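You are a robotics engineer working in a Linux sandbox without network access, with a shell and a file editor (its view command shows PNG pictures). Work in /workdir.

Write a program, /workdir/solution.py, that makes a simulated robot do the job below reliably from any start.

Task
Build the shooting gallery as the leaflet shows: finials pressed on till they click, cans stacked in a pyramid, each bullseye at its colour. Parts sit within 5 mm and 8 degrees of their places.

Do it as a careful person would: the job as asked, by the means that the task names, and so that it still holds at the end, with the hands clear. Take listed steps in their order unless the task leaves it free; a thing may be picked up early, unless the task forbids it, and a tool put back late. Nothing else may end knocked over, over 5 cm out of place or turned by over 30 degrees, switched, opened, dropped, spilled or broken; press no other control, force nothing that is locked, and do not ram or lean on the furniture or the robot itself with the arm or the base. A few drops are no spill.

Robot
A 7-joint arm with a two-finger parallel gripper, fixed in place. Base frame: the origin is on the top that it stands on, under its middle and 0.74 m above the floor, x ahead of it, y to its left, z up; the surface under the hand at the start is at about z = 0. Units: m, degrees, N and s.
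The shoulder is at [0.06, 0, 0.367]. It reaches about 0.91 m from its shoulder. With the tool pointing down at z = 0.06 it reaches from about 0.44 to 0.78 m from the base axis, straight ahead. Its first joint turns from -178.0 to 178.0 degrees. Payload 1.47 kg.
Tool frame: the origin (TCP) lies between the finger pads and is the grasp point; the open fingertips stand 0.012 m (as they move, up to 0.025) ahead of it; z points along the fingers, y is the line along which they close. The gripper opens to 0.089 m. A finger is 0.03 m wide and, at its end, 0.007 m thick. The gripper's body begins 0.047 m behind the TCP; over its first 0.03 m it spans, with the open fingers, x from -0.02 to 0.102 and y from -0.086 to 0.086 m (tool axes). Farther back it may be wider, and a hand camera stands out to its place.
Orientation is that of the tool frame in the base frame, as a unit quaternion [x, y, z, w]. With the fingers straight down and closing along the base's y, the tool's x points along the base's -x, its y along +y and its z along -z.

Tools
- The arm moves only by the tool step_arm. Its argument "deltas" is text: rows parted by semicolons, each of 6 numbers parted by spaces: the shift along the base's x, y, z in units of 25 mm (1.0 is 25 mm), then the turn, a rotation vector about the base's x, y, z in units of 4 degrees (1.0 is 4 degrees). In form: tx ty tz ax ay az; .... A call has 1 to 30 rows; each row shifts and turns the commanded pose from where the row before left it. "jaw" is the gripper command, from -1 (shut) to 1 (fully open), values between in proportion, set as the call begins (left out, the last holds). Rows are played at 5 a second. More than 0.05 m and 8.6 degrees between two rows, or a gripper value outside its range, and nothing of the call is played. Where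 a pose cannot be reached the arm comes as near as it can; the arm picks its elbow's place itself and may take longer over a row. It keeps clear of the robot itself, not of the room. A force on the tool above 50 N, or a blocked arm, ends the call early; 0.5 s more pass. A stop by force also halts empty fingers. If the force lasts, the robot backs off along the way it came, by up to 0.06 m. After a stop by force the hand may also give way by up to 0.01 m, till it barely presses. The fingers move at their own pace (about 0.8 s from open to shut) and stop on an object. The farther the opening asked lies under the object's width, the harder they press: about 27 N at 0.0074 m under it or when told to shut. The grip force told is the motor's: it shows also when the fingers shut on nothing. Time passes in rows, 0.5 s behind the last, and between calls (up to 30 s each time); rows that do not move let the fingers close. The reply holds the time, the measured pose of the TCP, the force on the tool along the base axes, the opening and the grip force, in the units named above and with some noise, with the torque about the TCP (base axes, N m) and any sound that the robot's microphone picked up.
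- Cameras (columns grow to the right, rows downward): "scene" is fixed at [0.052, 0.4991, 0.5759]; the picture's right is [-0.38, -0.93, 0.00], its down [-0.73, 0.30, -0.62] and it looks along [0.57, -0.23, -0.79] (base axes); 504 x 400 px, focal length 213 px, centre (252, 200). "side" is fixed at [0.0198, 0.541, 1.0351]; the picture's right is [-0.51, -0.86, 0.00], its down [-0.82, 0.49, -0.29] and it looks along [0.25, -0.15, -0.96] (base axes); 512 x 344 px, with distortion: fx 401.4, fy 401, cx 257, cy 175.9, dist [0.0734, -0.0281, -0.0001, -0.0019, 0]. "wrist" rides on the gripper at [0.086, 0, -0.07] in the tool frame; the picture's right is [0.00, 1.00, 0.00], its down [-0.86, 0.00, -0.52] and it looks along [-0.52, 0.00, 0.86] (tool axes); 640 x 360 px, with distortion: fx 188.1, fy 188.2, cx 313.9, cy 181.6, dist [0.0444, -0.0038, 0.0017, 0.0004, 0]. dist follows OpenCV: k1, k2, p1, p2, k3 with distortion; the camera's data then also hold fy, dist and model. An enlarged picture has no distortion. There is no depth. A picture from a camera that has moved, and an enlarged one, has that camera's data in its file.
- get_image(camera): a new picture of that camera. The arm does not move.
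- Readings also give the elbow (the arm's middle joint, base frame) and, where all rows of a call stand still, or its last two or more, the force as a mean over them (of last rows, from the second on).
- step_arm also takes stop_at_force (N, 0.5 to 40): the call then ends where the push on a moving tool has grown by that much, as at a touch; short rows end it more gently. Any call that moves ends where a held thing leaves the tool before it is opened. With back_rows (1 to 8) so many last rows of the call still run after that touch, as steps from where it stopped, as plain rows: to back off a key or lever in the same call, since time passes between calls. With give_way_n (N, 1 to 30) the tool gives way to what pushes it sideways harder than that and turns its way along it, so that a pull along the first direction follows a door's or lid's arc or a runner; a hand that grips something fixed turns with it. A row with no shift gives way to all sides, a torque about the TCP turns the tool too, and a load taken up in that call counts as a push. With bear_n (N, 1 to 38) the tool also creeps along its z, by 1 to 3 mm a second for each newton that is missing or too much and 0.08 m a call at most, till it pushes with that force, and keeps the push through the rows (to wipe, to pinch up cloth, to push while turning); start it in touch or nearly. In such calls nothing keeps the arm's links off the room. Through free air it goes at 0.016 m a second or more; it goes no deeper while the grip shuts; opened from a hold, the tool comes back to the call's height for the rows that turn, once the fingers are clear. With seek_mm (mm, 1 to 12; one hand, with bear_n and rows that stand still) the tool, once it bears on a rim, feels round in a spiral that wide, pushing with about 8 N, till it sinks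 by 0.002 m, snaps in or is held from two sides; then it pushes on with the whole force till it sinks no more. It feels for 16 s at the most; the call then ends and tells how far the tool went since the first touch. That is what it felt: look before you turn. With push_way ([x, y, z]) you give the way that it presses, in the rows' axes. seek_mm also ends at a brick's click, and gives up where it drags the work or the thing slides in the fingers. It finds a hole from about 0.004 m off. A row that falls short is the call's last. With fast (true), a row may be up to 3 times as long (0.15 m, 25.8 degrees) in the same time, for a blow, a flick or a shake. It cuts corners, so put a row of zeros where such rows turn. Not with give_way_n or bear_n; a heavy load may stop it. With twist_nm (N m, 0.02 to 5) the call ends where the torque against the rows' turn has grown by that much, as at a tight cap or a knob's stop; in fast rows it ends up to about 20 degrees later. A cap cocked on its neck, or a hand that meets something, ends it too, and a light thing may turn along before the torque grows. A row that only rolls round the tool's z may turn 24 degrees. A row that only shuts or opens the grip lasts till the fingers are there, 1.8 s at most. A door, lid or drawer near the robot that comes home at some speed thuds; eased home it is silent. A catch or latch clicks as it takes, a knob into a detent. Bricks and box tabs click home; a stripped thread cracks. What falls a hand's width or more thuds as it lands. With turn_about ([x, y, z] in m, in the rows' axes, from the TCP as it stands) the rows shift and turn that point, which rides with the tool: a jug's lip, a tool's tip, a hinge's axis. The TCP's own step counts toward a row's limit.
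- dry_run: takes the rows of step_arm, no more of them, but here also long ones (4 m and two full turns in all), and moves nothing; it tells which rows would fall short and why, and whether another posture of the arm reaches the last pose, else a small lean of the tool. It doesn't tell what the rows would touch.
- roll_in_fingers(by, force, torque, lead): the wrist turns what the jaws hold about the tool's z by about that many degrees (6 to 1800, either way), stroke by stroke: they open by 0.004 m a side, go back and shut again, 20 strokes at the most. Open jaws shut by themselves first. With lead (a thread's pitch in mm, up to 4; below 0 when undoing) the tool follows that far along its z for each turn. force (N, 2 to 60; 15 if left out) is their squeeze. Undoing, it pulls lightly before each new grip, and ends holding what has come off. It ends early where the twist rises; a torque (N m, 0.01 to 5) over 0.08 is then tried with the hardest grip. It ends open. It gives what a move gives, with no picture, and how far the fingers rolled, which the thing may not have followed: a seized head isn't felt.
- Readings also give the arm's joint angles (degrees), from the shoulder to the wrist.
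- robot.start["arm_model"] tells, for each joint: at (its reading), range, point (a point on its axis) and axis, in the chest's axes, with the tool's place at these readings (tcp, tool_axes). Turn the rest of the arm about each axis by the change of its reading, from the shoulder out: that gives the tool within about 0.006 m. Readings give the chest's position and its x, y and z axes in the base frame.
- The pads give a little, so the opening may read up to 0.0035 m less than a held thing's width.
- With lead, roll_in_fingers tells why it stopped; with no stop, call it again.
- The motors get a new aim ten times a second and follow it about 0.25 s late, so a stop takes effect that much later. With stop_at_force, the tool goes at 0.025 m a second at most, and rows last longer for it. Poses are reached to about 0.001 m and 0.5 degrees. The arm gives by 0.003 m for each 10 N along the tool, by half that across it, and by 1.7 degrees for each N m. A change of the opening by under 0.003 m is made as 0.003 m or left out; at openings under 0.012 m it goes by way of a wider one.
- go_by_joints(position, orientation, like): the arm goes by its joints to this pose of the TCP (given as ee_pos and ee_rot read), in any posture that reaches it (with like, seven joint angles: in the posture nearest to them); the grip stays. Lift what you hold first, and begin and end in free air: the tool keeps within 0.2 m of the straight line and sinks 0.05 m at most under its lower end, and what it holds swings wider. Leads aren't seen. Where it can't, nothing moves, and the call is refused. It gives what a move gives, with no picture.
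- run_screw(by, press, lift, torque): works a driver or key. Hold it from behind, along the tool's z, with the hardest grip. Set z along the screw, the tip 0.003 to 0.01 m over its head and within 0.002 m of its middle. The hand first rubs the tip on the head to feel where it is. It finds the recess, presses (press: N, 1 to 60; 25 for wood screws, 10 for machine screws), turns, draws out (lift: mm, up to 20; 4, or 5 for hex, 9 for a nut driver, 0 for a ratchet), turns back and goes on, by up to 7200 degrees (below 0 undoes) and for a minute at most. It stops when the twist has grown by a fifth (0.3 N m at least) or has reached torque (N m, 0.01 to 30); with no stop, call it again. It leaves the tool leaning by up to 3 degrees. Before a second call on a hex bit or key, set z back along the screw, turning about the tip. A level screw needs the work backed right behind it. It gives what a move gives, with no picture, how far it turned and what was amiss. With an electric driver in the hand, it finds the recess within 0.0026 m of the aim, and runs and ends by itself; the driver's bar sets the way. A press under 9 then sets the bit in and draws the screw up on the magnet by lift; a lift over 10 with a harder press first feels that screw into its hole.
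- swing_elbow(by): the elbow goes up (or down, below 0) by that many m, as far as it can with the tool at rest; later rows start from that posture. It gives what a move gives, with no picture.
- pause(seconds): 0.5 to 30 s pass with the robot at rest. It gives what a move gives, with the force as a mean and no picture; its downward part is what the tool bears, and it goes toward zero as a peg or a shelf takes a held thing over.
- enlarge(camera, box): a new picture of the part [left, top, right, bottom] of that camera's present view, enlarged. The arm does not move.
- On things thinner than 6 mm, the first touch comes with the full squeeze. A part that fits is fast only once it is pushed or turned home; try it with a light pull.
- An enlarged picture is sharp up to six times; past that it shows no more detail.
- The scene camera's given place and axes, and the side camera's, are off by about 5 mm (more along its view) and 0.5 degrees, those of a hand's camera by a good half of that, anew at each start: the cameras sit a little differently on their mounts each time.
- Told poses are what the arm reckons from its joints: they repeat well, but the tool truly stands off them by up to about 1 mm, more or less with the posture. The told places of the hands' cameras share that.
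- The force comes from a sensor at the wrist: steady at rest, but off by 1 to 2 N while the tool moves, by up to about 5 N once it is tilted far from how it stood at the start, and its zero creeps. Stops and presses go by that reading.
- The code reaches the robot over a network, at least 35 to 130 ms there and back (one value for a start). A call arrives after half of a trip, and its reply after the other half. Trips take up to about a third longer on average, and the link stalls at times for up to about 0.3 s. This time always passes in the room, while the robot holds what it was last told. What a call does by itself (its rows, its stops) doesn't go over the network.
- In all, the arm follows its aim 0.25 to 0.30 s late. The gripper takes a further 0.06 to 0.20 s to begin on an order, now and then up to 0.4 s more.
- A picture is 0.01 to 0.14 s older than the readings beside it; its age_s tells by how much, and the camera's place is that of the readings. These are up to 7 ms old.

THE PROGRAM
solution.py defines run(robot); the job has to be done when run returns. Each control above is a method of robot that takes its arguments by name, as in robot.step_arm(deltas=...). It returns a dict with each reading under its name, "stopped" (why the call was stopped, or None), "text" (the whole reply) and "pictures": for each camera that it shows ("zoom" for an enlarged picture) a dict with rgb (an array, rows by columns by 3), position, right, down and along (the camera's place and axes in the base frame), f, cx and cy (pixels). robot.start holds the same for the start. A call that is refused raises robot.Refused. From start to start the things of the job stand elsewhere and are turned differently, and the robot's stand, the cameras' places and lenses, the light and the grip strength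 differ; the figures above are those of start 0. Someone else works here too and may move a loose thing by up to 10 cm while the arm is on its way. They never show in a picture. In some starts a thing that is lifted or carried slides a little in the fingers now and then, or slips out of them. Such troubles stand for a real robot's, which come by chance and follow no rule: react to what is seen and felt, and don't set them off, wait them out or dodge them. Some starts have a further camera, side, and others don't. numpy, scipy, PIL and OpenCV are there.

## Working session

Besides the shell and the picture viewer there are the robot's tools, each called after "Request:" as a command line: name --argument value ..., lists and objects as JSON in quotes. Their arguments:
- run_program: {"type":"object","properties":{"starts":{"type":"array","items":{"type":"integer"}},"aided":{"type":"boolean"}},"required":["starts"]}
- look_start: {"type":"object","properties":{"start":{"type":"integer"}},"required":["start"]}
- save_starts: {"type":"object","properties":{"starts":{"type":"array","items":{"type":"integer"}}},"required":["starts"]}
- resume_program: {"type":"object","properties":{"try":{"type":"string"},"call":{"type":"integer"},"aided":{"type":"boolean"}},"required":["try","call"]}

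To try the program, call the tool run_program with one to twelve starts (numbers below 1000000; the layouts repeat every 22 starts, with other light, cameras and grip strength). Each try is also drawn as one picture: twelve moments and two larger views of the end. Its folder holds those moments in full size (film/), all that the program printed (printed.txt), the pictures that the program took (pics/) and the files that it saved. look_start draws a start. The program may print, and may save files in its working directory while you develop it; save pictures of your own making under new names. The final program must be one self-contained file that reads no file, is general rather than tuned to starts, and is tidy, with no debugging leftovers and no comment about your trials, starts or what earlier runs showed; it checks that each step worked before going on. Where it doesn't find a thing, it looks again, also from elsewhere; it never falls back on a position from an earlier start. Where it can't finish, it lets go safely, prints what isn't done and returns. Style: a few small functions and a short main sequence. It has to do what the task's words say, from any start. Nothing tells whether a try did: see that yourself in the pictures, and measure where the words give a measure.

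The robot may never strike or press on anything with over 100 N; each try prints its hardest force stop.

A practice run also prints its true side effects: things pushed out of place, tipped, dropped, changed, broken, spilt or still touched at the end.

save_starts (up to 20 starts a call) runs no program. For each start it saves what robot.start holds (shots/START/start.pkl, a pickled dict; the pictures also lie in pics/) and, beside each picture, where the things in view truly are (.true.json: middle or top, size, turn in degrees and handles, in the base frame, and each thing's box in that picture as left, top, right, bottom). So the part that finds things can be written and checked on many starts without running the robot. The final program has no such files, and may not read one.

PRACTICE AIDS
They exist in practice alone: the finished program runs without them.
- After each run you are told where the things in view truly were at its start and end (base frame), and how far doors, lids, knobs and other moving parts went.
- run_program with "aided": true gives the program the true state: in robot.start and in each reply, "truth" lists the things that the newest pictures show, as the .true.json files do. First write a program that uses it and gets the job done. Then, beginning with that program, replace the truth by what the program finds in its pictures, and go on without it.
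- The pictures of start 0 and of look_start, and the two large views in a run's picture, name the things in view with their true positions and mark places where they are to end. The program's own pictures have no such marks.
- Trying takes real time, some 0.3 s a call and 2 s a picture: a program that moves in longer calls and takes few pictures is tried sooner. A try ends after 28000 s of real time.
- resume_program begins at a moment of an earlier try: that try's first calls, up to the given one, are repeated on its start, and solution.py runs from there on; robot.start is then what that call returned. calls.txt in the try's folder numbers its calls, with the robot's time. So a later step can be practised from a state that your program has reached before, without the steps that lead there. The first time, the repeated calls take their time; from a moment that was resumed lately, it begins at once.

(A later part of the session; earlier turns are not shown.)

```bash
cd /workdir && cat src/h_bench.py src/i_plan.py
```

```text
# ---------------------------------------------------------------- what is where

HEADINGS = (90, -90, 45, 135, 0, 180, -45, -135)
ON_MAT = [(-270, -30), (-270, 150), (-90, 150), (-90, -30), (90, -30), (90, 150), (270, 150), (270, -30)]
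OFF_MAT = [(330, 290), (-330, 290), (-450, 200), (-450, -30), (-420, -250), (-170, -250), (50, -250), (350, -250)]


class Bench:
    """The arm, the room and the parts, as far as they are known."""

    def __init__(self, arm, board_view):
        self.arm, self.gains, self.parts, self.holders = arm, white_balance(board_view), [], []
        self.failed_picks, self.leaflet = [], LEAFLET
        self.fixed = ROOM + [solid.put(inv(arm.kit)) for solid in STAND]
        self.seats = building_order(1 if arm.shoulder[0] > 0 else -1, dot_colours(board_view, self.gains))

    def solids(self, without=None):
        parts = [solid for part in self.parts if part is not without for solid in part.solids]
        return self.fixed + self.leaflet + self.holders + parts

    def next_seat(self):
        return next((seat for seat in self.seats if not seat.part), None)

    def loose(self, kind, colour):
        seated = [seat.part for seat in self.seats]
        return [part for part in self.parts if (part.kind, part.colour) == (kind, colour) and part not in seated]

    def strays(self):
        """The finials that have rolled to the edge of the arm's reach."""
        return [part for part in self.loose(FINIAL, "white") if self.arm.spare(at(*part.pose[:3, 3])) < -60]

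    def route(self, end, load):
        """Legs that lead up, across and down, no higher than is needed to pass everything."""
        arm, routes = self.arm, []
        start, solids = arm.hand, self.solids(load[0] if load else None)
        points, radii = hand_cloud(round(arm.opening))
        if load:
            cloud = load[0].kind.cloud(load[1])
            points, radii = np.r_[points, cloud], np.r_[radii, np.zeros(len(cloud))]

        def gap(poses):
            return min(min(clearance(apply(pose, points), solids, radii), arm.forearm_gap(pose, solids)) for pose in poses)

        for aside, rise in product(((0, 0), (0, 55), (-20, 0), (20, 0), (0, 20), (0, -20)), range(0, 260, 15)):
            height, out = max(start[2, 3], end[2, 3]) + rise, at(*aside) @ start
            tops = [at(z=height - pose[2, 3]) @ pose for pose in (out, end)]
            if max(map(tilt, tops)) > 25 and norm(difference(start, end)) > 40:
                tops[1:1] = map(levelled, tops)
            stops = [start, out, *map(arm.within_reach, tops), end]
            legs = [arm.between(a, b, 15) for a, b in zip(stops, stops[1:])]
            legs[2:-1] = [[arm.within_reach(pose) for leg in legs[2:-1] for pose in leg]]
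            across = gap(legs[2])
            worst = min(across, gap(legs[0] + legs[1] + legs[3])) if across > -3 else across
            routes.append((min(across / 10, worst, 1) - (norm(aside) + rise) / 5000, worst, legs))
            if across >= 10 and worst >= 1:
                break
        _, worst, legs = max(routes, key=lambda route: route[0])
        print('travel', '%d/%d' % aside if any(aside) else 0, rise, round(_, 2), round(worst, 1), end[:3, 3])  # dev
        if worst < -3:
            raise NoRoom("there is no free way for the hand")
        return [[*leg[::-2][::-1], leg[-1]] for leg in legs]

    def go(self, end, load):
        out, up, across, down = self.route(end, load)
        poses = out + up
        for stage in np.array_split(across, len(across) // 14 + 1):
            must(self.arm.follow([*poses, *stage]))
            self.arm.raise_elbow()
            poses = []
        must(self.arm.follow(down))

    def travel(self, end, opening=None, load=None):
        """Brings the hand to a pose, either with this opening or with a load: a part and its pose in the hand.

        A wrist that has flipped over is first turned back, high up in free air.
        """
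        arm = self.arm
        if opening and opening < arm.opening - 2:
            arm.open_to(opening)
        if abs(arm.reading["joint angles"][4]) > 100:
            self.go(at(*arm.shoulder[:2], 330) @ turn(z=arm.outward(np.eye(4))) @ at(380), load)
            arm.untwist()
        self.go(end, load)
        if opening and opening > arm.opening + 2:
            arm.open_to(opening)

    def look(self, points, without=None):
        """One close picture of the points, or two if they stretch far."""
        arm = self.arm
        whole = View(arm.lens, arm.hand @ arm.mount)
        points = points[whole.sees(points)]
        if len(points) < 2:
            return []
        rows = whole.project(points)[:, 1]
        groups = [rows <= rows.mean(), rows > rows.mean()] if np.ptp(rows) > 170 else [rows > 0]
        views = [arm.look(points[group]) for group in groups]
        for view in views:
            view.blockers += self.solids(without)[5:]
        return views

    def look_down(self, x, y, points):
        """A close and a wide picture from above a place, or none if the hand cannot get there."""
        try:
            self.travel(viewpoint(self.arm, x, y, 330, HEADINGS, -20), WIDEST)
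        except NoRoom:
            return []
        return [self.arm.look(points), self.arm.look()]

    def inspect(self, survey, kind, colour, poses):
        """Looks at a doubtful place from three sides, and also tries the part propped up on something."""
        cloud, views = np.concatenate([kind.cloud(pose) for pose in poses]), []
        (x, y, _), frame = cloud.mean(0), corners(*zip(cloud.min(0) - 12, cloud.max(0) + 12))
        for right, back in ((-75, -45), (75, -45), (0, 80)):
            views += self.look_down(x + right, min(y + back, 190), frame)[:1]
        for view in views:
            view.blockers += self.solids()[5:]
        fits = survey.rank(kind, colour, poses, views)
        if fits[0][0] < 0.75:
            fits += survey.rank(kind, colour, [at(z=6) @ pose for _, pose in fits[:8]], views, True)
        fits.sort(key=lambda result: -result[0])
        print('inspect', kind.name, colour, round(x), round(y), ' '.join('%d:%.2f' % (kind.rests.index(kind.rest(p)), q) for q, p in fits[:5])); _shot(views, kind.rest(fits[0][1]).shapes, fits[0][1])  # dev
        return fits

    def room_for(self, kind, pose):
        """Whether such a part could have this pose, given what is known to be there."""
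        others = [solid for solid in self.solids()[4:] if solid not in self.holders]
        return np.mean(np.min([solid.distance(kind.cloud(pose)) for solid in others], axis=0) < 1) < 0.25

    def accept(self, kind, colour, fits, least):
        """Adds the part to the known ones if its best fit is good enough."""
        merit, pose = fits[0]
        if merit < least or not self.room_for(kind, pose):
            return False
        rivals = [pose]
        for worth, other in fits:
            if worth > 0.65 * merit and all(norm(difference(other, same)) > 25 for r in rivals for same in kind.alike(r)):
                rivals.append(other)
        self.parts.append(Part(kind, colour, pose, rivals[1:5]))
        print('find', kind.name, colour, '%.2f' % merit, 'rest', kind.rests.index(kind.rest(pose)), difference(np.eye(4), kind.stance(pose)).round(), ' '.join('%d:%.2f' % (kind.rests.index(kind.rest(p)), q) for q, p in fits[1:4]), 'rivals', len(rivals) - 1)  # dev
        return True

    def find(self, survey, kind, colour, earlier, inspections):
        """Looks for as many parts of this sort as are still needed. Returns whether all were found."""
        seats, doubtful = [seat for seat in self.seats if (seat.kind, seat.colour, seat.part) == (kind, colour, None)], []
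        survey.block([TUB] + [solid for solid in self.solids()[len(ROOM):] if solid.bounds[1][2] > 70])
        guesses = chain(survey.guesses(kind, colour, lambda pose: self.room_for(kind, pose), len(seats) + 7),
                        ((0.3, [thing.pose]) for thing in [*earlier, self.next_seat()]
                         if (thing.kind, thing.colour) == (kind, colour) and self.room_for(kind, thing.pose)))
        for score, poses in guesses:
            fits = survey.rank(kind, colour, poses, survey.views)
            print('      ', ' '.join('%d:%.2f' % (kind.rests.index(kind.rest(p)), q) for q, p in fits[:8])) if VERBOSE else 0  # dev
            if not self.accept(kind, colour, fits, 0.58 if tilt(fits[0][1]) < 1 else 0.8):
                doubtful.append((score + fits[0][0], [pose for _, pose in fits[:3]] + poses))
            if len(self.loose(kind, colour)) == len(seats):
                return True
        for _, poses in sorted(doubtful, key=lambda place: -place[0])[:inspections]:
            if len(self.loose(kind, colour)) < len(seats) and self.room_for(kind, poses[0]):
                self.accept(kind, colour, self.inspect(survey, kind, colour, poses), 0.5)
        return len(self.loose(kind, colour)) == len(seats)

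    def take_stock(self):
        """Forgets where the loose parts were and finds them anew, the large ones first.

        If one is missing, the rest of the table is searched, too, and doubtful places are inspected.
        """
        earlier, views, seated = self.parts, [], [seat.part for seat in self.seats if seat.part]
        sorts = sorted({(seat.kind, seat.colour) for seat in self.seats if not seat.part},
                       key=lambda sort: (-norm(sort[0].solids[0].half), sort[1]))
        farther = [place for place in OFF_MAT if norm(place - self.arm.shoulder[:2]) > 270]
        for places, inspections in ((ON_MAT, 0), (farther, 5)):
            views += [view for x, y in places for view in self.look_down(x, y, corners(span(190, x), span(115, y), [0]))]
            _pk.dump(([(v.picture, v.camera, v.hand) for v in views], self.arm.kit, self.arm.mount), open('survey.pkl', 'wb')); _pk.dump(([(v.picture, v.camera, v.hand) for v in views], self.arm.kit, self.arm.mount, [(self.seats.index(s), s.part.pose) for s in self.seats if s.part]), open('s%04d.pkl' % len(_log), 'wb')) if inspections else 0  # dev
            shift, _ = fit(views[1::2], [LEAFLET_OUTLINE], np.eye(4), [25, 6, 0, 0, 0, 1.5], at(0, 198))
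            print('leaflet', difference(at(0, 198), shift @ at(0, 198)), _)  # dev
            survey, self.parts, self.leaflet = Survey(views, self.gains), list(seated), [solid.put(shift) for solid in LEAFLET]
            if all([self.find(survey, kind, colour, earlier, inspections) for kind, colour in sorts]):
                break
        self.holders = self.holders or [solid.put(part.pose) for part in self.parts for solid in part.kind.holder]


# ---------------------------------------------------------------- choosing a grip

HOVER, SLACK, LONGEST_DROP = 35, 12, 10


@dataclass(eq=False)
class Plan:
    """The hand's pose at the pick, its pose on the part from then on, where the part is to go, and how far it drops."""
    cost: float
    part: Part
    pick: np.ndarray
    grip: np.ndarray
    seat: Seat
    drop: float

    @property
    def width(self):
        return self.part.kind.width(self.grip)


def release_opening(width):
    return max(width + 4, 13)


def way_out(hand):
    """The direction in which the hand leaves a part: upward, or along the fingers if these lie level."""
    return hand[:3, 2] if tilt(hand) > 70 else np.array([0, 0, 1])


def reach_cost(arm, hand):
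    """How awkward a pose of the hand is for the arm."""
    spare, swing = min(arm.spare(at(z=rise) @ hand) for rise in (0, 60)), abs(arm.swing(hand))
    if spare < 0 or swing > 158:
        return np.inf
    straight = np.clip((20 - arm.bend(hand)) / 15, 0, 2) if tilt(hand) > 20 else 0
    return 2 * np.exp(-spare / 12) + (swing / 135) ** 6 + swing / 900 + (tilt(hand) / 65) ** 4 + straight


def room_cost(arm, hand, width, opening, solids, limit):
    """How tight it is for the hand to come down to a pose, and whether its camera's sight is blocked."""
    clouds = hand_cloud(round(width)), hand_cloud(round(opening))
    if min(clearance(apply(hand, points), ROOM[:4], radii) for points, radii in clouds) < 0.8:
        return np.inf
    way = way_out(hand)
    line = np.linspace(apply(hand, MOUNT[:3, 3]) + HOVER * way, hand[:3, 3] + 20 * way, 25)
    (points, radii), gap, blind = clouds[1], arm.forearm_gap(hand, solids), 2.5 * (clearance(line, solids) < 6)
    for rise in (0, 12, 25, 45, 70, 110):
        if gap >= 1 and blind + 6 * np.exp(-gap / 2) < limit:
            gap = min(gap, clearance(apply(hand, points) + rise * way, solids, radii))
    return blind + 6 * np.exp(-gap / 2) if gap >= 1 else np.inf


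def best_hand(bench, part, hands, width, opening, limit):
    """The cost and the number of the best of these hand poses, if it costs less than the limit."""
    solids, best = bench.solids(part)[4:], (limit, None)
    for cost, number in sorted((reach_cost(bench.arm, hand), n) for n, hand in enumerate(hands)):
        if cost < best[0]:
            cost += room_cost(bench.arm, hands[number], width, opening, solids, best[0] - cost)
            best = (cost, number) if cost < best[0] else best
    return best


def grip_options(kind, pose):
    """Yields the costs of the grips on a part, each as it is made and as it is once the part lies square in the jaws.

    Askew jaws stay higher, to keep off the ground, but on a wide, flat part they go deeper, to catch both its edges.
    """
    rest = kind.rest(pose)
    options = [(cost + abs(roll) / 2.5, tips, roll) for (tips, cost), roll in product(rest.grips, rest.rolls)]
    for cost, tips, roll in sorted(options, key=lambda option: option[0]):
        width = kind.width(inv(rest.pose) @ tips)
        hand = tips @ at(z=-finger_rise(width))
        lever = -width / 2 if width > 30 else (width + SLACK) / 2
        askew = moved(hand, [0, 0, abs(np.radians(roll)) * lever, roll, 0, 0])
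        yield cost, inv(rest.pose) @ askew, inv(rest.pose) @ hand


def releases(kind, grip, seats, longest_drop):
    """The seats with the hand poses at which the part can be let go there, raised if the fingers need it."""
    hands = seats[0].pose @ np.array(kind.turns) @ grip
    found, floor = [], ground(seats[0].pose[:3, 3])
    for number in np.flatnonzero((np.abs(hands[:, 2, 1]) < 0.02) & (hands[:, 2, 2] > 0.42)):
        fingers = apply(hands[number], hand_cloud(round(kind.width(grip)))[0])
        drop = max(0, floor + 1.5 - fingers[:, 2].min()) if longest_drop else 0
        found += [(seat, drop, seat.pose @ kind.turns[number] @ grip) for seat in seats if drop <= longest_drop]
    return found


def choose_grip(bench, part, pose, seats, longest_drop=0):
    """The best plan that takes the part from this pose to one of the seats, or None."""
    kind, plan, limit, starts = part.kind, None, 14, part.kind.alike(pose)
    for cost, askew, grip in grip_options(kind, pose):
        picks = [start @ askew for start in starts] if seats and cost < limit else []
        ends = releases(kind, grip, seats, longest_drop) if any(bench.arm.spare(pick) >= 0 for pick in picks) else []
        if not ends:
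            continue
        width, cost = kind.width(grip), cost + min(drop for _, drop, _ in ends) / 5
        picks = [pick for pick in picks if all(np.abs(difference(pick, other)).max() > 4 for other in bench.failed_picks)]
        first, pick = best_hand(bench, part, picks, width, width + SLACK, limit - cost)
        if pick is None:
            continue
        hands = [at(z=drop) @ hand for _, drop, hand in ends]
        second, end = best_hand(bench, part, hands, width, release_opening(width), limit - cost - first)
        if end is not None:
            (seat, drop, hand), limit = ends[end], cost + first + second
            plan = Plan(limit, part, picks[pick], inv(seat.pose) @ hand, seat, drop)
    return plan


def stopovers(bench, part, rest):
    """Free places, on the mat or in front of it, at which the part could rest this way for a moment."""
    spots = corners(range(-300, 301, 20), [-175, *range(-90, 141, 20)], [0])
    spots[:, 2], solids, chosen = ground(spots), bench.solids(part)[2:], []
    room = np.min([solid.distance(spots + [0, 0, 8]) for solid in solids], axis=0)
    costs = [norm(spot - part.pose[:3, 3]) / 500 - min(gap, 45) / 20 + abs(norm((spot - bench.arm.shoulder)[:2]) - 480) / 300
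             for spot, gap in zip(spots, room)]
    for spot in spots[np.argsort(costs)]:
        if all(norm(spot - other) > 70 for other in chosen):
            chosen.append(spot)
    poses = [at(*spot) @ turn(z=yaw) @ rest.pose for spot in chosen[:6] for yaw in range(0, 360, 45)[:len(rest.yaws)]]
    return [Seat(part.kind, part.colour, pose) for pose, cloud in zip(poses, map(part.kind.cloud, poses))
            if clearance(cloud, solids) > 8 and np.ptp(ground(cloud)) == 0]


def next_move(bench, part, pose, seat):
    """A plan that takes the part to its seat, or else tips it nearer to upright at a stopover.

    A slat that lies flat is laid across the posts, where its faces can be reached.
    """
    plan, rests = choose_grip(bench, part, pose, [seat]), part.kind.rests
    if part.kind is SLAT:
        return plan or choose_grip(bench, part, pose, [Seat(SLAT, part.colour, ACROSS_POSTS)])
    for rest in rests[:rests.index(part.kind.rest(pose))]:
        plan = plan or choose_grip(bench, part, pose, stopovers(bench, part, rest), LONGEST_DROP)
    return plan


def fetch_plan(bench, part):
    """A plan that brings a part to a stopover, as upright as can be done with ease."""
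    rests = part.kind.rests[:part.kind.rests.index(part.kind.rest(part.pose)) + 1]
    plans = [plan for rest in rests if (plan := choose_grip(bench, part, part.pose, stopovers(bench, part, rest), LONGEST_DROP))]
    if not plans:
        raise NoRoom("there is no way to grip it")
    return min(plans, key=lambda plan: max(plan.cost, 9))


def make_plan(bench, seat):
    """A plan for the nearest part that suits the seat, or for the one that bars the way to a stray finial.

    If need be, the part is first moved to where it is handier.
    """
    near = [*bench.strays(), seat][0].pose[:3, 3]
    parts = sorted(bench.loose(seat.kind, seat.colour), key=lambda part: norm(part.pose[:3, 3] - near))
    if not parts:
        raise Trouble("none was found")
    for part in parts:
        plan = next_move(bench, part, part.pose, seat)
        if plan:
            return plan
    for part in parts:
        spots = stopovers(bench, part, part.kind.rest(part.pose))
        while plan := choose_grip(bench, part, part.pose, spots):
            onward = next_move(bench, part, plan.seat.pose, seat)
            if onward and onward.cost < 7:
                return plan
            spots.remove(plan.seat)
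    raise NoRoom("there is no way to grip it")
```

```bash
cd /workdir && cat src/j_steps.py src/z_main.py dev_tail.py
```

```text
# ---------------------------------------------------------------- the steps

SLIDES = [(0.3, 0.3, 2, 0.2, 0.2, 0.2), (1, 0.3, 7, 0.3, 3, 0.3), (5, 0.5, 8, 1, 9, 1)]
FRONT = at(0, -220, 300) @ turn(z=-90) @ turn(y=25) @ at(*-MOUNT[:3, 3])


def sight(bench, part, spread, others=()):
    """Looks closely at a part and corrects its pose. The other poses are tried if the known ones fit poorly."""
    kind, views = part.kind, bench.look(part.kind.cloud(part.pose), part)

    def fitted(pose):
        rest = kind.rest(pose)
        twist = min(rest.yaws.step / 3, 12) if len(rest.yaws) > 1 else 0
        return fit(views, rest.shapes, pose, [*spread, twist], kind.stance(pose))

    fits = [fitted(pose) for pose in (part.pose, *part.rivals)]
    if max(quality for _, quality in fits) < 0.8:
        fits += map(fitted, others)
    best = np.argmax([quality + 0.03 * (number == 0) for number, (_, quality) in enumerate(fits)])
    pose, quality = fits.pop(best)
    print('sight', kind.name, difference(part.pose, pose), round(quality, 2), np.array(sorted(q for _, q in fits)[::-1][:4]), kind.rests.index(kind.rest(pose))); _shot(views, kind.rest(pose).shapes, pose)  # dev
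    if quality < 0.45 and shown(views, kind.rest(pose).shapes, pose):
        raise Trouble("it is not where it should be")
    part.pose, part.rivals = pose, [other for other, worth in fits if worth > 0.8 * quality][:4]


def above(hand, part):
    """The hand pose drawn back until the fingers are clear of the part."""
    way = way_out(hand)
    return at(*way * max(HOVER, ((part.kind.cloud(part.pose) - hand[:3, 3]) @ way).max() + 12)) @ hand


def approach(bench, planner):
    """Brings the open hand over the part that the planner chooses. Returns a plan that fits what is seen from there."""
    for _ in range(12):
        plan = planner()
        part, before = plan.part, plan.part.pose
        print('plan', part.kind.name, part.colour, 'rest', part.kind.rests.index(part.kind.rest(before)), 'cost', round(plan.cost, 1), 'grip', difference(np.eye(4), plan.grip).round(1), 'pick', plan.pick[:3, 3].round(), 'yaw', round(heading(plan.pick[:, 0])), 'tilt', round(tilt(plan.pick)), 'roll', round(np.degrees(plan.pick[2, 1])), round(bench.arm.spare(plan.pick)), 'seat' if plan.seat in bench.seats else plan.seat.pose[:3, 3])  # dev
        bench.travel(above(plan.pick, part), plan.width + SLACK)
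        sight(bench, part, [4, 4, 0.5, 0, 0], part.kind.ways(before) if part.kind in (FINIAL, CAN) else ())
        plan.pick = part.pose @ inv(before) @ plan.pick
        if norm(part.kind.cloud(part.pose) - part.kind.cloud(before), axis=1).max() < 4:
            if bench.arm.reaches(plan.pick):
                return plan
            bench.failed_picks.append(plan.pick)
    raise Trouble("the arm cannot reach it")


def pick(bench, plan):
    """Grips the part and lifts it off, or out of its guides. Returns its pose in the hand."""
    arm, offset = bench.arm, plan.part.pose[:3, 3] - plan.seat.pose[:3, 3]
    must(arm.move(at(*-5 * way_out(plan.pick)) @ above(plan.pick, plan.part)))
    if not arm.move(plan.pick, 5, stop_at_force=6):
        arm.settle(plan.pick, [0, 0, 0])
    x, y, z = (inv(arm.hand) @ plan.pick)[:3, 3]
    if norm([x, y, z]) > 3:
        raise Trouble("the fingers did not get round it")
    arm.open_to(0)
    print('closed', round(arm.opening, 1), np.array([x, y, z]), arm.reading['wrist_force'], arm.reading['torque'], arm.reading['finger_force'])  # dev
    if not arm.holds(plan.width):
        raise Trouble("the jaws did not close on it")
    guided = plan.seat.depth - offset[2] if norm(offset[:2]) < 10 else 0
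    must(arm.move(at(z=18 + max(guided, 0)) @ plan.pick, 5))
    print('lifted', round(arm.opening, 1), arm.reading['wrist_force'], arm.reading['torque'])  # dev
    if not arm.holds(plan.width):
        raise Trouble("it slipped out of the fingers")
    return at(x, 0, z) @ inv(plan.grip)


def aim(bench, part, held, seat):
    """Measures the part in the hand, where it may have slid, and its seat. Returns both poses."""
    kind, shapes = part.kind, part.kind.rest(seat.pose).shapes
    views = bench.look(np.concatenate([kind.cloud(bench.arm.hand @ held), *(shape.points for shape in seat.shapes)]), part)
    hand = views[0].hand if views else bench.arm.hand
    pivot = at(*apply(hand, [0, 0, 8])) @ turn(z=heading(hand[:, 1]) - 90)
    fits = [fit(views, shapes, hand @ held, spread, pivot) for spread in SLIDES]
    pose, quality = fits[np.argmax([quality - 0.06 * number for number, (_, quality) in enumerate(fits)])]
    print('in hand', difference(hand @ held, pose), [round(float(q), 2) for _, q in fits]); _shot(views, shapes, pose)  # dev
    if quality < 0.4 and shown(views, shapes, pose) and seat in bench.seats:
        raise Trouble("it cannot be made out in the hand")
    for view in views:
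        view.blockers += [solid.put(pose) for solid in kind.solids]
    shift, quality = fit(views, seat.shapes, np.eye(4), [1.2, 1.2, 0.3, 0, 0, 0])
    seat.shapes and (print('site', shift[:3, 3], round(quality, 2)), _shot(views, seat.shapes, shift, True))  # dev
    return inv(hand) @ pose, (shift if quality > 0.5 else np.eye(4)) @ seat.pose


def lower(arm, held, goal, seat, play):
    """Lines the part up over its goal and lets it down till it bears. Returns whether it got there, within the play."""
    hand, height = goal @ inv(held), seat.depth + (6 if seat.depth else play + 2.5)
    must(arm.move(at(z=height) @ hand, 10, stop_at_force=10))
    arm.settle(at(z=height) @ hand, held[:3, 3])
    print('lined up', difference(at(z=height) @ goal, arm.hand @ held))  # dev
    stop = arm.move(at(z=-play - seat.push * 0.35) @ hand, 3 if seat.depth < 30 else 5, stop_at_force=seat.push)
    print('lowered', difference(goal, arm.hand @ held), arm.reading['wrist_force'], arm.reading['torque'], round(arm.opening, 1), bool(stop))  # dev
    if seat.kind in (POST, BULLSEYE) and seat.depth and play < arm.hand[2, 3] - hand[2, 3] < seat.depth + 3:
        arm.play([STILL] * 5, bear_n=seat.push, seek_mm=3, push_way=[0, 0, -1])
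        print('sought', difference(goal, arm.hand @ held), arm.reading['wrist_force'], arm.reading['torque'], round(arm.opening, 1), arm.reading['text'][:400])  # dev
    return arm.hand[2, 3] - hand[2, 3] < play


def place(bench, plan, held):
    """Carries the part over its seat, lowers it until it is home, and lets go."""
    arm, part, seat = bench.arm, plan.part, plan.seat
    bench.travel(at(z=plan.drop + seat.depth + 30) @ seat.pose @ inv(held), load=(part, held))
    for x, y in ((0, 0), (0, 0), (1.2, 0), (-1.2, 0), (0, 1.2), (0, -1.2)):
        held, goal = aim(bench, part, held, seat)
        home = lower(arm, held, at(x, y, plan.drop) @ goal, seat, max(3.5, seat.depth / 10) if seat in bench.seats else 8)
        if not arm.holds(plan.width):
            raise Trouble("it slipped out of the fingers")
        if home:
            arm.open_to(release_opening(plan.width))
            part.pose, part.rivals = goal, []
            return must(arm.move(above(arm.hand, part), 10))
        must(arm.move(at(z=seat.depth + 30) @ goal @ inv(held), 10))
    raise Trouble("it does not go in")


def press_on(bench, part):
    """Presses on a finial with the shut fingertips, harder and harder, until it clicks."""
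    arm, hands = bench.arm, [at(*part.pose[:3, 3]) @ at(z=20) @ turned for turned in part.kind.turns]
    _, best = best_hand(bench, part, hands, 0, 0, np.inf)
    if best is None:
        raise Trouble("it cannot be reached from above")
    bench.travel(at(z=15) @ hands[best], 1)
    arm.heard = ""
    for force in (16, 24, 32, 40):
        if "snap" not in arm.heard:
            arm.move(at(z=-2 - 0.45 * force) @ hands[best], 3, stop_at_force=force)
            print('pressed', force, difference(hands[best], arm.hand), arm.reading['wrist_force'], round(arm.opening, 1), arm.heard)  # dev
    must(arm.move(at(z=HOVER) @ hands[best], 10))
    if "snap" not in arm.heard:
        raise Trouble("it does not click")


def put_back(bench, plan, held):
    """Sets a part that is still in the jaws down where it came from."""
    if bench.arm.holds(plan.width):
        bench.travel(at(z=HOVER) @ plan.pick, load=(plan.part, held))
        bench.arm.move(plan.pick, 5, stop_at_force=5)


def let_go(arm):
    """Lowers whatever is in the jaws until it bears, opens them and lifts the hand."""
    if arm.reading["finger_force"] > 8:
        if arm.opening > 3 and arm.reading["wrist_force"][2] < 2:
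            arm.move(at(z=-max(arm.hand[2, 3] - 6, 0)) @ arm.hand, 5, stop_at_force=3)
        arm.open_to(release_opening(arm.opening) + 4)
    arm.move(at(*way_out(arm.hand) * np.clip(200 - arm.hand[2, 3], 0, 50)) @ arm.hand, 10, stop_at_force=15)


def sits_right(bench, part, seat, tolerance):
    """Looks at a part from the front and tells whether it is in its seat."""
    sight(bench, part, [0.6, 0.6, 3, 1, 1] if seat.depth else [4, 4, 0.4, 0, 0])
    error = difference(seat.pose, part.pose)
    print('RESULT', part.kind.name, part.colour, error)  # dev
    return norm(error[:3]) < tolerance and norm(error[3:]) < 1.5 * tolerance


def carry(bench, planner):
    """Takes a part to the place that the planner chooses. Returns the plan."""
    plan = approach(bench, planner)
    bench.failed_picks.append(plan.pick)
    part, held = plan.part, pick(bench, plan)
    try:
        place(bench, plan, held)
    except Trouble:
        put_back(bench, plan, held)
        raise
    bench.failed_picks.pop()
    return plan


def fetch_strays(bench):
    """Brings stray finials in as soon as possible, before the gallery is in the way."""
    for part in bench.strays():
        with suppress(NoRoom):
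            carry(bench, lambda: fetch_plan(bench, part))


def build(bench, seat):
    """Fills a seat and checks the result. A part that sits amiss is taken up again."""
    for _ in range(7):
        plan = carry(bench, lambda: make_plan(bench, seat))
        if plan.seat is not seat:
            continue
        if seat.kind is FINIAL:
            press_on(bench, plan.part)
        bench.travel(bench.arm.within_reach(FRONT, 25), WIDEST)
        if sits_right(bench, plan.part, seat, 3.5) or seat.kind is FINIAL:
            seat.part = plan.part
            return
    raise Trouble("it does not come to sit right")


def audit(bench):
    """Frees the seats of cans and bullseyes that are no longer in place."""
    seats = [seat for seat in bench.seats if seat.part and seat.kind in (CAN, BULLSEYE)]
    if seats:
        bench.travel(bench.arm.within_reach(FRONT, 25), WIDEST)
    for seat in seats:
        part, seat.part = seat.part, None
        with suppress(Trouble):
            seat.part = part if sits_right(bench, part, seat, 4.8) else None


# ---------------------------------------------------------------- the job

def work(bench):
    """One round: finds the loose parts and fills the free seats in order, until something goes wrong."""
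    try:
        bench.take_stock()
        while bench.next_seat():
            fetch_strays(bench)
            build(bench, bench.next_seat())
    except Trouble as trouble:
        seat = bench.next_seat()
        print(f"Trouble with the {seat.colour} {seat.kind.name}: {trouble}")
        let_go(bench.arm)
    with suppress(Trouble):
        audit(bench)


def run(robot):
    arm = Arm(robot)
    try:
        board_view = find_board(arm)
        calibrate(arm)
    except Trouble as trouble:
        print(f"Nothing was built: {trouble}")
        return
    bench, rounds = Bench(arm, board_view), Counter()
    while bench.next_seat() and rounds[bench.next_seat()] < 8:
        rounds[bench.next_seat()] += 1
        work(bench)
    missing = [f"{seat.colour} {seat.kind.name}" for seat in bench.seats if not seat.part]
    print("Not done: " + ", ".join(missing) if missing else "The shooting gallery is built.")


# ---------------------------------------------------------------- dev wrapper
import pickle as _pk, builtins as _b, traceback as _tb, time as _time
np.set_printoptions(precision=2, suppress=True, linewidth=170)
_run = run
_log = []
_file = None
def print(*a, **k):
    if _file:
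        _b.print(f'[{len(_log)}]', *a, file=_file, flush=True)
        if str(a[0]).startswith(('Trouble', 'Not done', 'The shoot')): _b.print(f'[{len(_log)}]', *a)
    else: _b.print(f'[{len(_log)}]', *a)
_shots = {}
def _shot(views, shapes, pose, again=False):
    for i, v in enumerate(views):
        name = 'o%04d.jpg' % (len(_log) - len(views) + 1 + i)
        im = _shots[name] if again else v.picture['rgb'].copy()
        for m in gather([v], shapes, pose, 0.8):
            s, ok = nearest_edges(m)
            for u, a, o in zip(m.pixels, s, ok): cv2.circle(im, tuple(np.rint(u).astype(int).tolist()), 1, (0, 255, 0) if o and abs(a) < 2.5 * np.hypot(.12 * m.scale, .5) else (255, 0, 255), -1)
        _shots[name] = im; cv2.imwrite(name, im[..., ::-1])
def _strip(r):
    r = dict(r)
    if r.get('pictures'): r['pictures'] = {c: {k: v for k, v in p.items() if k != 'rgb'} for c, p in r['pictures'].items()}
    return r
class _Rec:
    def __init__(s, robot): s.r, s.start, s.Refused = robot, robot.start, robot.Refused
    def __getattr__(s, name):
        def call(**k):
            try: r = getattr(s.r, name)(**k)
            except s.Refused as e:
                _log.append((name, k, {'refused': str(e)})); print('REFUSED', name, e); raise
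            _log.append((name, k, _strip(r)))
            odd = {a: b for a, b in r.items() if a not in ('text', 'pictures', 'truth', 'elbow', 'chest position', 'chest axes', 'ee_rot', 'ee_pos', 't', 'wrist_force', 'mean force', 'torque', 'opening', 'finger_force', 'joint angles', 'every row is in reach', "joints allow a turn about the tool's z of") and b is not None}
            odd = {a: str(b)[:70] for a, b in odd.items() if not (a.startswith('stopped in') or 'it has an f' in a or a == 'taken' or 'as much as was asked' in str(b))}
            if odd: print('  !', name, odd)
            return r
        return call
def run(robot):
    global _file
    _file = open('log.txt', 'w'); t = _time.time()
    try: _run(_Rec(robot))
    except Exception: print(_tb.format_exc()); _b.print(_tb.format_exc()[-600:])
    finally:
        _pk.dump((robot.start, _log), open('calls.pkl', 'wb'))
        _b.print('calls', len(_log), 'pictures', sum(bool(r.get('pictures')) for _, _, r in _log), 'real s', round(_time.time() - t))
```

```bash
cd /workdir && cat src/b_vision.py src/g_search.py
```

```text
# ---------------------------------------------------------------- pictures

TONES = np.array([[1 / 3, 1, 0.5], [1 / 3, -1, 0.5], [1 / 3, 0, -1]], np.float32)


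def tones(rgb):
    """Brightness, redness and yellowness."""
    return np.asarray(rgb, np.float32) @ TONES


def hues(values):
    """Redness and yellowness as shares of the brightness."""
    return values[..., 1:] / (values[..., :1] + 10)


def told_camera(picture):
    pose = at(*1000 * np.asarray(picture["position"]))
    axes = np.column_stack([picture["right"], picture["down"], picture["along"]])
    pose[:3, :3] = Rotation.from_matrix(axes).as_matrix()
    return pose


class View:
    """A picture, the pose of its camera, and the solids that may block the sight."""

    def __init__(self, picture, camera, hand=None, blockers=()):
        self.picture, self.camera, self.hand, self.blockers = picture, camera, hand, list(blockers)
        self.size = np.array(picture["rgb"].shape[1::-1])

    @cached_property
    def tones(self):
        return tones(cv2.GaussianBlur(self.picture["rgb"].astype(np.float32), (0, 0), 1.0))

    def project(self, points, camera=None):
        lens = self.picture
        x, y, depth = coordinates(self.camera if camera is None else camera, points)
        x, y = np.clip(np.array([x, y]) / np.maximum(depth, 1), -3, 3)
        if "dist" in lens:
            k1, k2, p1, p2, _ = lens["dist"]
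            r = x * x + y * y
            gain = 1 + k1 * r + k2 * r * r
            x, y = x * gain + 2 * p1 * x * y + p2 * (r + 2 * x * x), y * gain + 2 * p2 * x * y + p1 * (r + 2 * y * y)
        return np.stack([lens["cx"] + lens["f"] * x - 0.5, lens["cy"] + lens.get("fy", lens["f"]) * y - 0.5], -1)

    def scale(self, points):
        """Pixels per mm at these points."""
        return self.picture["f"] / np.maximum((points - self.camera[:3, 3]) @ self.camera[:3, 2], 1)

    def sees(self, points):
        columns, rows = np.moveaxis(self.project(points), -1, 0)
        seen = (columns > 3) & (columns < self.size[0] - 4) & (rows > 3) & (rows < self.size[1] - 4)
        inside = points[seen]
        seen[seen] = ~np.any([solid.hides(self.camera[:3, 3], inside) for solid in self.blockers], axis=0)
        return seen

    def mask(self, solid):
        """The pixels that a solid covers."""
        hull = cv2.convexHull(np.rint(self.project(solid.skin(60))).astype(np.int32))
        return cv2.fillConvexPoly(np.zeros(self.size[::-1], np.uint8), hull, 1) > 0

    def sample(self, pixels):
        where = [pixels[..., 1], pixels[..., 0]]
        return np.stack([map_coordinates(self.tones[..., i], where, order=1, mode="nearest") for i in range(3)], -1)


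def level_grid(xs, ys, z, step):
    x, y = np.meshgrid(np.arange(*xs, step), np.arange(*ys, step))
    return np.stack([x, y, np.full(x.shape, z)], -1).astype(float)


# ---------------------------------------------------------------- fitting outlines to pictures

@dataclass
class Shape:
    """The hull of some points, and the kind of edge it shows: bright, dark, colour or any.

    only(points, eye) tells which points of the outline can be seen from the eye.
    """
    points: np.ndarray
    edge: str
    only: object = None


@dataclass
class Marks:
    """Points of an outline, their outward directions in a view, and the edge strength along those."""
    view: View
    points: np.ndarray
    pixels: np.ndarray
    normals: np.ndarray
    strength: np.ndarray
    scale: float


def outline(view, shape, pose):
    """Visible points on the shape's outline, and the outward direction at each in the picture."""
    pixels = view.project(apply(pose, shape.points))
    hull = cv2.convexHull(pixels.astype(np.float32), returnPoints=False)[:, 0]
    hull = np.r_[hull, hull[0]]
    sides = np.diff(pixels[hull], axis=0)
    way = np.r_[0, np.cumsum(norm(sides, axis=1))]
    stations = np.arange(2, way[-1], np.clip(way[-1] / 120, 5, 12))
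    side = np.searchsorted(way, stations) - 1
    first, last = shape.points[hull[side]], shape.points[hull[side + 1]]
    share = (stations - way[side]) / np.diff(way)[side]
    near, far = view.scale(apply(pose, first)), view.scale(apply(pose, last))
    points = first + (last - first) * (share * far / (share * far + (1 - share) * near))[:, None]
    normals = sides[side][:, ::-1] * [1, -1] / np.diff(way)[side][:, None]
    keep = view.sees(apply(pose, points))
    if shape.only is not None:
        keep &= shape.only(points, apply(inv(pose), view.camera[:3, 3]))
    return points[keep], normals[keep]


def shown(views, shapes, pose):
    """Whether enough of the outlines is in sight to judge by."""
    return sum(len(outline(view, shape, pose)[0]) for view, shape in product(views, shapes)) >= 12


def edge_strength(view, pixels, normals, reach, edge):
    steps = np.arange(-reach - 1, reach + 2)[None, :, None]
    across = pixels[:, None] + steps * normals[:, None]
    along = 2 * normals[:, None, ::-1] * [1, -1]
    values = sum(view.sample(across + k * along) for k in (-1, 0, 1)) / 3
    change = values[:, :-2] - values[:, 2:]
    around = cv2.blur(values, (9, 1))[:, 1:-1]
    light = change[..., 0] / (around[..., 0] + 10)
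    colour = norm(change[..., 1:] - hues(around) * change[..., :1], axis=-1) / (around[..., 0] + 10)
    return {"bright": light.clip(0), "dark": (-light).clip(0), "colour": colour,
            "any": np.hypot(light, colour)}[edge]


def gather(views, shapes, pose, reach):
    marks = []
    for view, shape in product(views, shapes):
        points, normals = outline(view, shape, pose)
        if len(points):
            placed = apply(pose, points)
            pixels, scale = view.project(placed), float(np.median(view.scale(placed)))
            strength = edge_strength(view, pixels, normals, int(np.clip(reach * scale, 3, 200)), shape.edge)
            marks.append(Marks(view, points, pixels, normals, strength, scale))
    return marks


def sensitivity(mark, pose, frame):
    """How far each mark moves outward, in pixels, for each of the six motions of the frame."""
    local = inv(frame) @ pose
    shifted = [mark.view.project(apply(frame @ motion(step) @ local, mark.points)) for step in np.eye(6) * 0.05]
    return ((np.array(shifted) - mark.pixels) * mark.normals).sum(-1).T / 0.05


def nearest_edges(mark):
    """The strongest edge at each mark, in pixels outward, and whether it is distinct."""
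    rows, reach = np.arange(len(mark.points)), mark.strength.shape[1] // 2
    best = mark.strength[:, 1:-1].argmax(1) + 1
    before, peak, after = (mark.strength[rows, best + k] for k in (-1, 0, 1))
    fine = np.clip((after - before) / (2 * np.maximum(2 * peak - before - after, 1e-6)), -1, 1)
    return best - reach + fine, (peak > 0.035) & (peak >= before) & (peak >= after)


def search_step(marks, slopes, offset, spread, blur, random):
    """The best of many random motions, judged on edges that are blurred by so many mm."""
    count = sum(len(m.points) for m in marks)
    weight = sum((s / m.scale).T @ (s / m.scale) for m, s in zip(marks, slopes)) / count
    root = np.linalg.cholesky(inv(weight / (1.6 * blur) ** 2 + np.diag(spread ** -2)))
    tries = np.r_[np.zeros((1, 6)), random.uniform(-2, 2, (1500, 6)) @ root.T]
    score = -0.008 * (((offset + tries) / spread) ** 2).sum(1)
    for mark, slope in zip(marks, slopes):
        width, reach = max(blur * mark.scale, 1.5), mark.strength.shape[1] // 2
        bump = -0.5 * (np.arange(-int(1.5 * width), int(1.5 * width) + 1)[None] / width) ** 2
        merit = grey_dilation(mark.strength / (mark.strength + 0.08), structure=bump, mode="constant")
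        index = np.clip(np.rint(tries @ slope.T).astype(int) + reach, 0, 2 * reach)
        score += merit[np.arange(len(slope)), index].sum(1) / count
    return tries[score.argmax()]


def polish_step(marks, slopes, offset, spread):
    """A robust least-squares motion, and the share of marks that lie on an edge.

    Blur makes outlines swell or shrink a little, so that is solved for as well.
    """
    found = [nearest_edges(mark) for mark in marks]
    units = [np.hypot(0.12 * mark.scale, 0.5) for mark in marks]
    slope = np.concatenate([np.c_[s, np.ones(len(s))] / unit for s, unit in zip(slopes, units)])
    gap = np.concatenate([shift / unit for (shift, _), unit in zip(found, units)])
    distinct = np.concatenate([flag for _, flag in found])
    step, offset, spread = np.zeros(7), np.r_[offset, 0], np.r_[spread, 0.4]
    for _ in range(6):
        weight = 0.2 * distinct / (1 + ((gap - slope @ step) / 2) ** 2) ** 2
        step = np.linalg.solve((slope.T * weight) @ slope + np.diag(spread ** -2),
                               (slope.T * weight) @ gap - offset / spread ** 2)
    return step[:6], np.mean(distinct & (np.abs(gap - slope @ step) < 2.5))


def fit(views, shapes, pose, spread, frame=None):
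    """Moves the shapes from a guessed pose onto the edges in the views.

    spread tells how far off the guess may be, along and about the axes of the frame.
    Returns the pose and the share of the visible outline that was found.
    """
    spread, offset = np.maximum(np.array(spread, float), 1e-3), np.zeros(6)
    frame = pose if frame is None else frame
    local, random, quality = inv(frame) @ pose, np.random.default_rng(0), 0.0
    widest = max(spread[:3].max() / 1.6, 1.0)
    for blur in [*np.geomspace(widest, 0.3, 5), 0, 0, 0]:
        marks = gather(views, shapes, frame @ local, max(6 * blur, 0.8))
        if sum(len(m.points) for m in marks) < 12:
            return pose, 0.0
        slopes = [sensitivity(mark, frame @ local, frame) for mark in marks]
        if blur:
            step = search_step(marks, slopes, offset, spread, blur, random)
        else:
            step, quality = polish_step(marks, slopes, offset, spread)
        frame, offset = frame @ motion(step), offset + step
    return frame @ local, quality


# ---------------------------------------------------------------- searching for parts

PALETTE = {"wood": (160, 0.07, 0.33), "brown": (80, 0.22, 0.48), "mat": (95, -0.17, -0.05), "black": (35, -0.05, 0),
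           "white": (170, -0.05, 0.06), "orange": (80, 0.6, 0.9), "red": (85, 0.8, 0.5), "yellow": (110, 0.14, 0.8),
           "green": (65, -0.65, 0.22), "teal": (95, -0.5, -0.16), "blue": (80, -0.28, -0.6)}
CELL, STOREY = 3, 6


def white_balance(view):
    """Gains that give the board its own colour."""
    points = level_grid(span(100), (25, 70), BOARD_TOP, 5).reshape(-1, 3)
    columns, rows = np.rint(view.project(points[view.sees(points)])).astype(int).T
    return np.array([180, 170, 125]) / np.median(view.picture["rgb"][rows, columns], axis=0)


def colour_shares(view, gains):
    """For each colour of the palette, how much each pixel is like it.

    Wood and white count for less where the background has that colour anyway.
    """
    values = tones(cv2.GaussianBlur(view.picture["rgb"], (0, 0), 0.8) * gains)
    pixels = np.concatenate([0.2 * np.log(values[..., :1] + 10), hues(values)], -1)
    palette = np.array([(0.2 * np.log(light + 10), *hue) for light, *hue in PALETTE.values()], np.float32)
    gaps = (palette ** 2).sum(1)[:, None, None] - 2 * np.tensordot(palette, pixels, (1, 2))
    shares = np.exp((gaps.min(0) - gaps) / 0.012)
    shares = dict(zip(PALETTE, shares / shares.sum(0)))
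    shares["wood"] = (shares["wood"] + shares["brown"]) * np.where(view.mask(MAT) & ~view.mask(SURROUND), 1, 0.35)
    shares["white"] = shares["white"] * np.where(view.mask(LABEL), 0.35, 1)
    shares["orange"] = shares["orange"] + shares["white"]
    return shares


def dot_colours(view, gains):
    """The colours of the dots on the board, from left to right."""
    columns, rows = np.rint(view.project(corners(DOTS, [-68], [BOARD_TOP]))).astype(int).T
    shares = colour_shares(view, gains)
    return max(permutations(("yellow", "red", "blue", "green")),
               key=lambda order: sum(shares[colour][row, column] ** 0.2 for colour, row, column in zip(order, rows, columns)))


class Survey:
    """Several views of the table, and the colours on which they agree at each place and height."""

    def __init__(self, views, gains):
        self.views = [View(view.picture, view.camera, view.hand, view.blockers) for view in views]
        self.grid = level_grid(span(570), (-370, 390), 0, CELL)
        self.grid[..., 2] = ground(self.grid)
        self.doubts = [np.dstack([(-100 * np.log(0.1 + 0.9 * share)).round().astype(np.uint8)
                                  for share in colour_shares(view, gains).values()]) for view in views]
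        self.own, self.blocked, self.layers = [view.blockers for view in views], -1, {}

    def block(self, solids):
        """Takes into account that these solids hide what is behind them."""
        if len(solids) != self.blocked:
            for view, own in zip(self.views, self.own):
                view.blockers = [*own, *solids]
            self.blocked, self.layers = len(solids), {}

    def likeness(self, points):
        """For each colour: near 1 where all views show it, and about 0.1 where none does."""
        logs, weights = np.full((len(points), len(PALETTE)), 5, np.float32), np.full(len(points), 0.02, np.float32)
        for view, doubt in zip(self.views, self.doubts):
            seen = np.flatnonzero(view.sees(points))
            x, y, z = (view.camera[:3, 3] - points[seen]).T
            weight = ((z / np.sqrt(x * x + y * y + z * z)) ** 3 * min(1, view.picture["f"] / 400)).astype(np.float32)
            columns, rows = np.rint(view.project(points[seen])).astype(int).T
            logs[seen] += weight[:, None] * doubt[rows, columns]
            weights[seen] += weight
        return dict(zip(PALETTE, np.exp(-logs.T / weights / 100).astype(np.float16)))

    def layer(self, colour, z):
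        if z not in self.layers:
            self.layers[z] = self.likeness(self.grid.reshape(-1, 3) + [0, 0, z])
        return self.layers[z][colour].reshape(self.grid.shape[:2]).astype(np.float32)

    def filling(self, solid, colour):
        """For each cell, how well a colour fills the solid and ends round it, if it is put there."""
        skin = solid.skin(20)
        xs, ys = (np.arange(-reach, reach + 1) * CELL for reach in np.abs(skin[:, :2]).max(0) // CELL + 4)
        zs = range(int(skin[:, 2].min() + 1 + STOREY) // STOREY * STOREY - 1, int(skin[:, 2].max()) + 1, STOREY)
        gap = solid.distance(corners(xs, ys, zs)).reshape(len(xs), len(ys), -1).T
        inside, around = gap < -0.5, (gap > 3) & (gap < 10)
        kernels = inside / inside.sum() - around / around.sum()
        return sum(cv2.filter2D(self.layer(colour, z), -1, kernel) for z, kernel in zip(zs, kernels))

    def guesses(self, kind, colour, allowed, count):
        """For the likeliest places, yields a score and the poses that such a part could have there."""
        scores = {rest: np.array([self.filling(kind.solids[0].put(turn(z=yaw) @ rest.pose), colour) for yaw in rest.yaws])
                  for rest in kind.rests}
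        best = np.max([score.max(0) for score in scores.values()], axis=0)
        peaks = np.argwhere((best == maximum_filter(best, 7)) & (best > 0.12))
        for peak in sorted(map(tuple, peaks), key=lambda peak: -best[peak])[:80]:
            near, poses = tuple(slice(max(index - 3, 0), index + 4) for index in peak), []
            for rest, score in scores.items():
                cells = score[(slice(None), *near)].reshape(len(score), -1)
                top = cells.max(1)
                distinct = top == maximum_filter(top, 1 + 2 * (25 // rest.yaws.step), mode="wrap")
                poses += [at(*self.grid[near].reshape(-1, 3)[cells[i].argmax()]) @ turn(z=rest.yaws[i]) @ rest.pose
                          for i in np.flatnonzero(distinct & (top > 0.7 * best[peak]))]
            print('   peak', round(float(best[peak]), 2), self.grid[peak], len(poses)) if VERBOSE else 0  # dev
            poses = list(filter(allowed, poses))
            if poses and count:
                count -= 1
                yield best[peak], poses

    def refine(self, kind, colour, pose, views, propped):
        """How well the edges and the colour bear a pose out, and the pose fitted to the views."""
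        rest, cloud = kind.rest(pose), kind.cloud(pose)[::7]
        views = [view for view in views if view.picture["f"] > 220 and view.sees(cloud).mean() > 0.15]
        twist = rest.yaws.step / 2 if len(rest.yaws) > 1 else 0
        spread = [7, 7, 8, 14, 8, twist + 2] if propped else [7, 7, 0.7, 0, 0, twist]
        for share in (1, 0.5):
            pose, quality = fit(views, rest.shapes, pose, share * np.array(spread), pose @ inv(rest.pose))
            if quality < 0.25:
                break
        cloud = kind.cloud(pose)
        if (cloud[:, 2] - ground(cloud)).min() < -4:
            quality /= 2
        core = Solid(pose @ kind.solids[0].pose, kind.solids[0].half - 1.5, kind.solids[0].round)
        agreement = float(self.likeness(core.skin(4))[colour].mean())
        print('          q %.2f a %.2f' % (quality, agreement), difference(np.eye(4), pose).round()) if VERBOSE > 1 else 0  # dev
        return quality * min(1.0, 1.6 * agreement) - 0.08 * propped, pose

    def rank(self, kind, colour, poses, views, propped=False):
        return sorted((self.refine(kind, colour, pose, views, propped) for pose in poses), key=lambda result: -result[0])


VERBOSE = False  # dev
```

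```bash
cd /workdir && cat lg.sh; ./lg.sh 022_start33 95 135 | cut -c1-230; echo ------; ./lg.sh 022_start55 95 120 | cut -c1-230; echo; grep -n -B6 -A3 "leant on" runs/014_start9/log.txt | cut -c1-230
```

```text
#!/bin/bash
# lg.sh run lo hi [width]
awk -v lo=$2 -v hi=$3 '{n=substr($1,2,length($1)-2)+0; if(n>=lo&&n<=hi) print}' runs/$1/log.txt | grep -v -E 'elbow|travel 0 [0-9]+ (1.0|0.9)|find (can|bullseye|post|beam) [a-z]+ [01]\.[0-9]+ rest 0' | sed 's/np.float64//g; s/  */ /g' | cut -c1-${4:-170}
[100] sight finial [-0.05 0.39 0.25 -0. -0. 0.08] 1.0 [0.43] 1
[106] closed 20.8 [-0.24 -0.05 -0.21] [-0.7, 1.5, 0.6] [-0.15, 0.05, -0.21] 28.4
[107] lifted 20.8 [-0.8, 1.6, 0.6] [-0.16, 0.04, -0.23]
[113] in hand [-2.39 -0.21 -1.55 1. -6.86 0.75] [0.25, 0.56, 0.66]
[117] lined up [-0.09 -1.01 0.57 -0.2 0.11 0.08]
[118] ! step_arm {'stopped': 'stopped in row 8: the arm was blocked (forearm on something outside); ', 'the forearm leant on something, up to 55 N': '', 'hardest press of
[118] lowered [-0.47 10.23 5.19 0.78 0.01 -0.37] [-0.3, -0.3, 0.6] [-0.08, -0.02, -0.06] 20.4 True
[119] ! step_arm {'the forearm leant on something, up to 16 N': '', 'hardest press of base, trunk or arm so far': '53 N', 'stops so far': '1'}
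[120] ! step_arm {'hardest press of base, trunk or arm so far': '53 N', 'stops so far': '1'}
[120] plan post wood rest 0 cost 0.6 grip [ 0. 0. 89.8 0. 0. 180. ] pick [210. 135. 90.] yaw 0 tilt 0 roll 0 153 seat
[121] ! step_arm {'hardest press of base, trunk or arm so far': '53 N', 'stops so far': '1'}
[122] ! go_by_joints {'hardest press of base, trunk or arm so far': '53 N', 'stops so far': '1'}
[123] ! step_arm {'hardest press of base, trunk or arm so far': '53 N', 'stops so far': '1'}
[124] ! step_arm {'hardest press of base, trunk or arm so far': '53 N', 'stops so far': '1'}
[125] ! go_by_joints {'hardest press of base, trunk or arm so far': '53 N', 'stops so far': '1'}
[126] ! step_arm {'hardest press of base, trunk or arm so far': '53 N', 'stops so far': '1'}
[127] ! step_arm {'hardest press of base, trunk or arm so far': '53 N', 'stops so far': '1'}
[128] sight post [ 0.02 -0.72 0.02 -0. 0. 0.19] 0.9 [0.74] 0
[130] ! step_arm {'hardest press of base, trunk or arm so far': '53 N', 'stops so far': '1'}
[131] ! step_arm {'hardest press of base, trunk or arm so far': '53 N', 'stops so far': '1'}
[132] ! step_arm {'hardest press of base, trunk or arm so far': '53 N', 'stops so far': '1'}
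[133] ! step_arm {'hardest press of base, trunk or arm so far': '53 N', 'stops so far': '1'}
[133] closed 28.1 [0.01 0.07 0.32] [-0.1, -0.1, 0.3] [-0.01, -0.01, 0.01] 27.7
[134] ! step_arm {'hardest press of base, trunk or arm so far': '53 N', 'stops so far': '1'}
[134] lifted 28.1 [-0.2, 0.0, -0.4] [-0.02, -0.03, 0.01]
[135] ! step_arm {'hardest press of base, trunk or arm so far': '53 N', 'stops so far': '1'}
------
[95] sight finial [ 0.51 -0.08 0.2 -0. -0. 0.05] 1.0 [] 1
[100] closed 20.3 [ 0.01 -0.43 0.03] [-0.1, -0.1, 0.0] [0.05, 0.04, -0.07] 27.8
[101] lifted 20.3 [-0.4, 0.3, -0.2] [0.03, -0.01, -0.14]
[107] in hand [-2.18 0.03 -2.95 1.24 -6.36 1.13] [0.46, 0.64, 0.75]
[108] ! step_arm {'the forearm leant on something, up to 8 N': ''}
[111] lined up [ 0.75 -0.76 0.37 0.18 -0.31 0.09]
[112] ! step_arm {'the forearm leant on something, up to 20 N': ''}
[112] lowered [-0.8 3.22 -2.11 -0.09 0.14 0.15] [0.1, 0.2, 1.1] [0.03, 0.02, -0.05] 19.9 True
[114] plan post wood rest 0 cost 0.6 grip [ 0. 0. 89.8 0. 0. 180. ] pick [210. 135. 90.] yaw 0 tilt 0 roll 0 153 seat

155-[232]   ! dry_run {'would fall short': 'row 4, 5, 6 (row 4: joint 1 at its end (1 is at the shoulder); short b'}
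156-[232] plan finial white rest 1 cost 3.4 grip [ -0.9  -0.2   4.9   4.4 -49.9   9.4] pick [-275.  130.   11.] yaw 180 tilt 40 roll 0 441 [ 200.   -175.     -2.48]
157-[233] travel 0 0 1.0 18.0 [-274.85  130.     46.46]
158-[236] sight finial [-0.34  5.25 -0.13  0.    0.   -1.37] 1.0 []
159-[236] plan finial white rest 1 cost 3.2 grip [ -1.9  -0.3   4.    3.9 -44.9   9.5] pick [-274.  135.   12.] yaw 179 tilt 45 roll 0 462 [ 200.   -175.     -2.58]
160-[237] travel 0 0 1.0 17.8 [-274.38  135.35   47.33]
161:[238]   ! step_arm {'stopped': 'stopped in row 6: the arm was blocked (forearm on something outside); ', 'the forearm leant on something, up to 40 N': '', 'stops so far': '1'}
162-[238] Trouble with the white finial: the arm was stopped in row 6: the arm was blocked (forearm on something outside)
163:[239]   ! step_arm {'out of reach, approached as far as the arm can': 'row 4 (row 4: joint 1 at its end (1 is at the shoulder); short by 0.01', 'the forearm leant on something, up to 6 N': '', 'stops so far': '1'}
164-[239] travel 0 0 1.0 30 [-282.25   87.51  211.32]
165-[240]   ! step_arm {'out of reach, approached as far as the arm can': 'row 4 (row 4: joint 1 at its end (1 is at the shoulder); short by 0.03', 'stops so far': '1'}
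166-[241]   ! step_arm {'stops so far': '1'}
```

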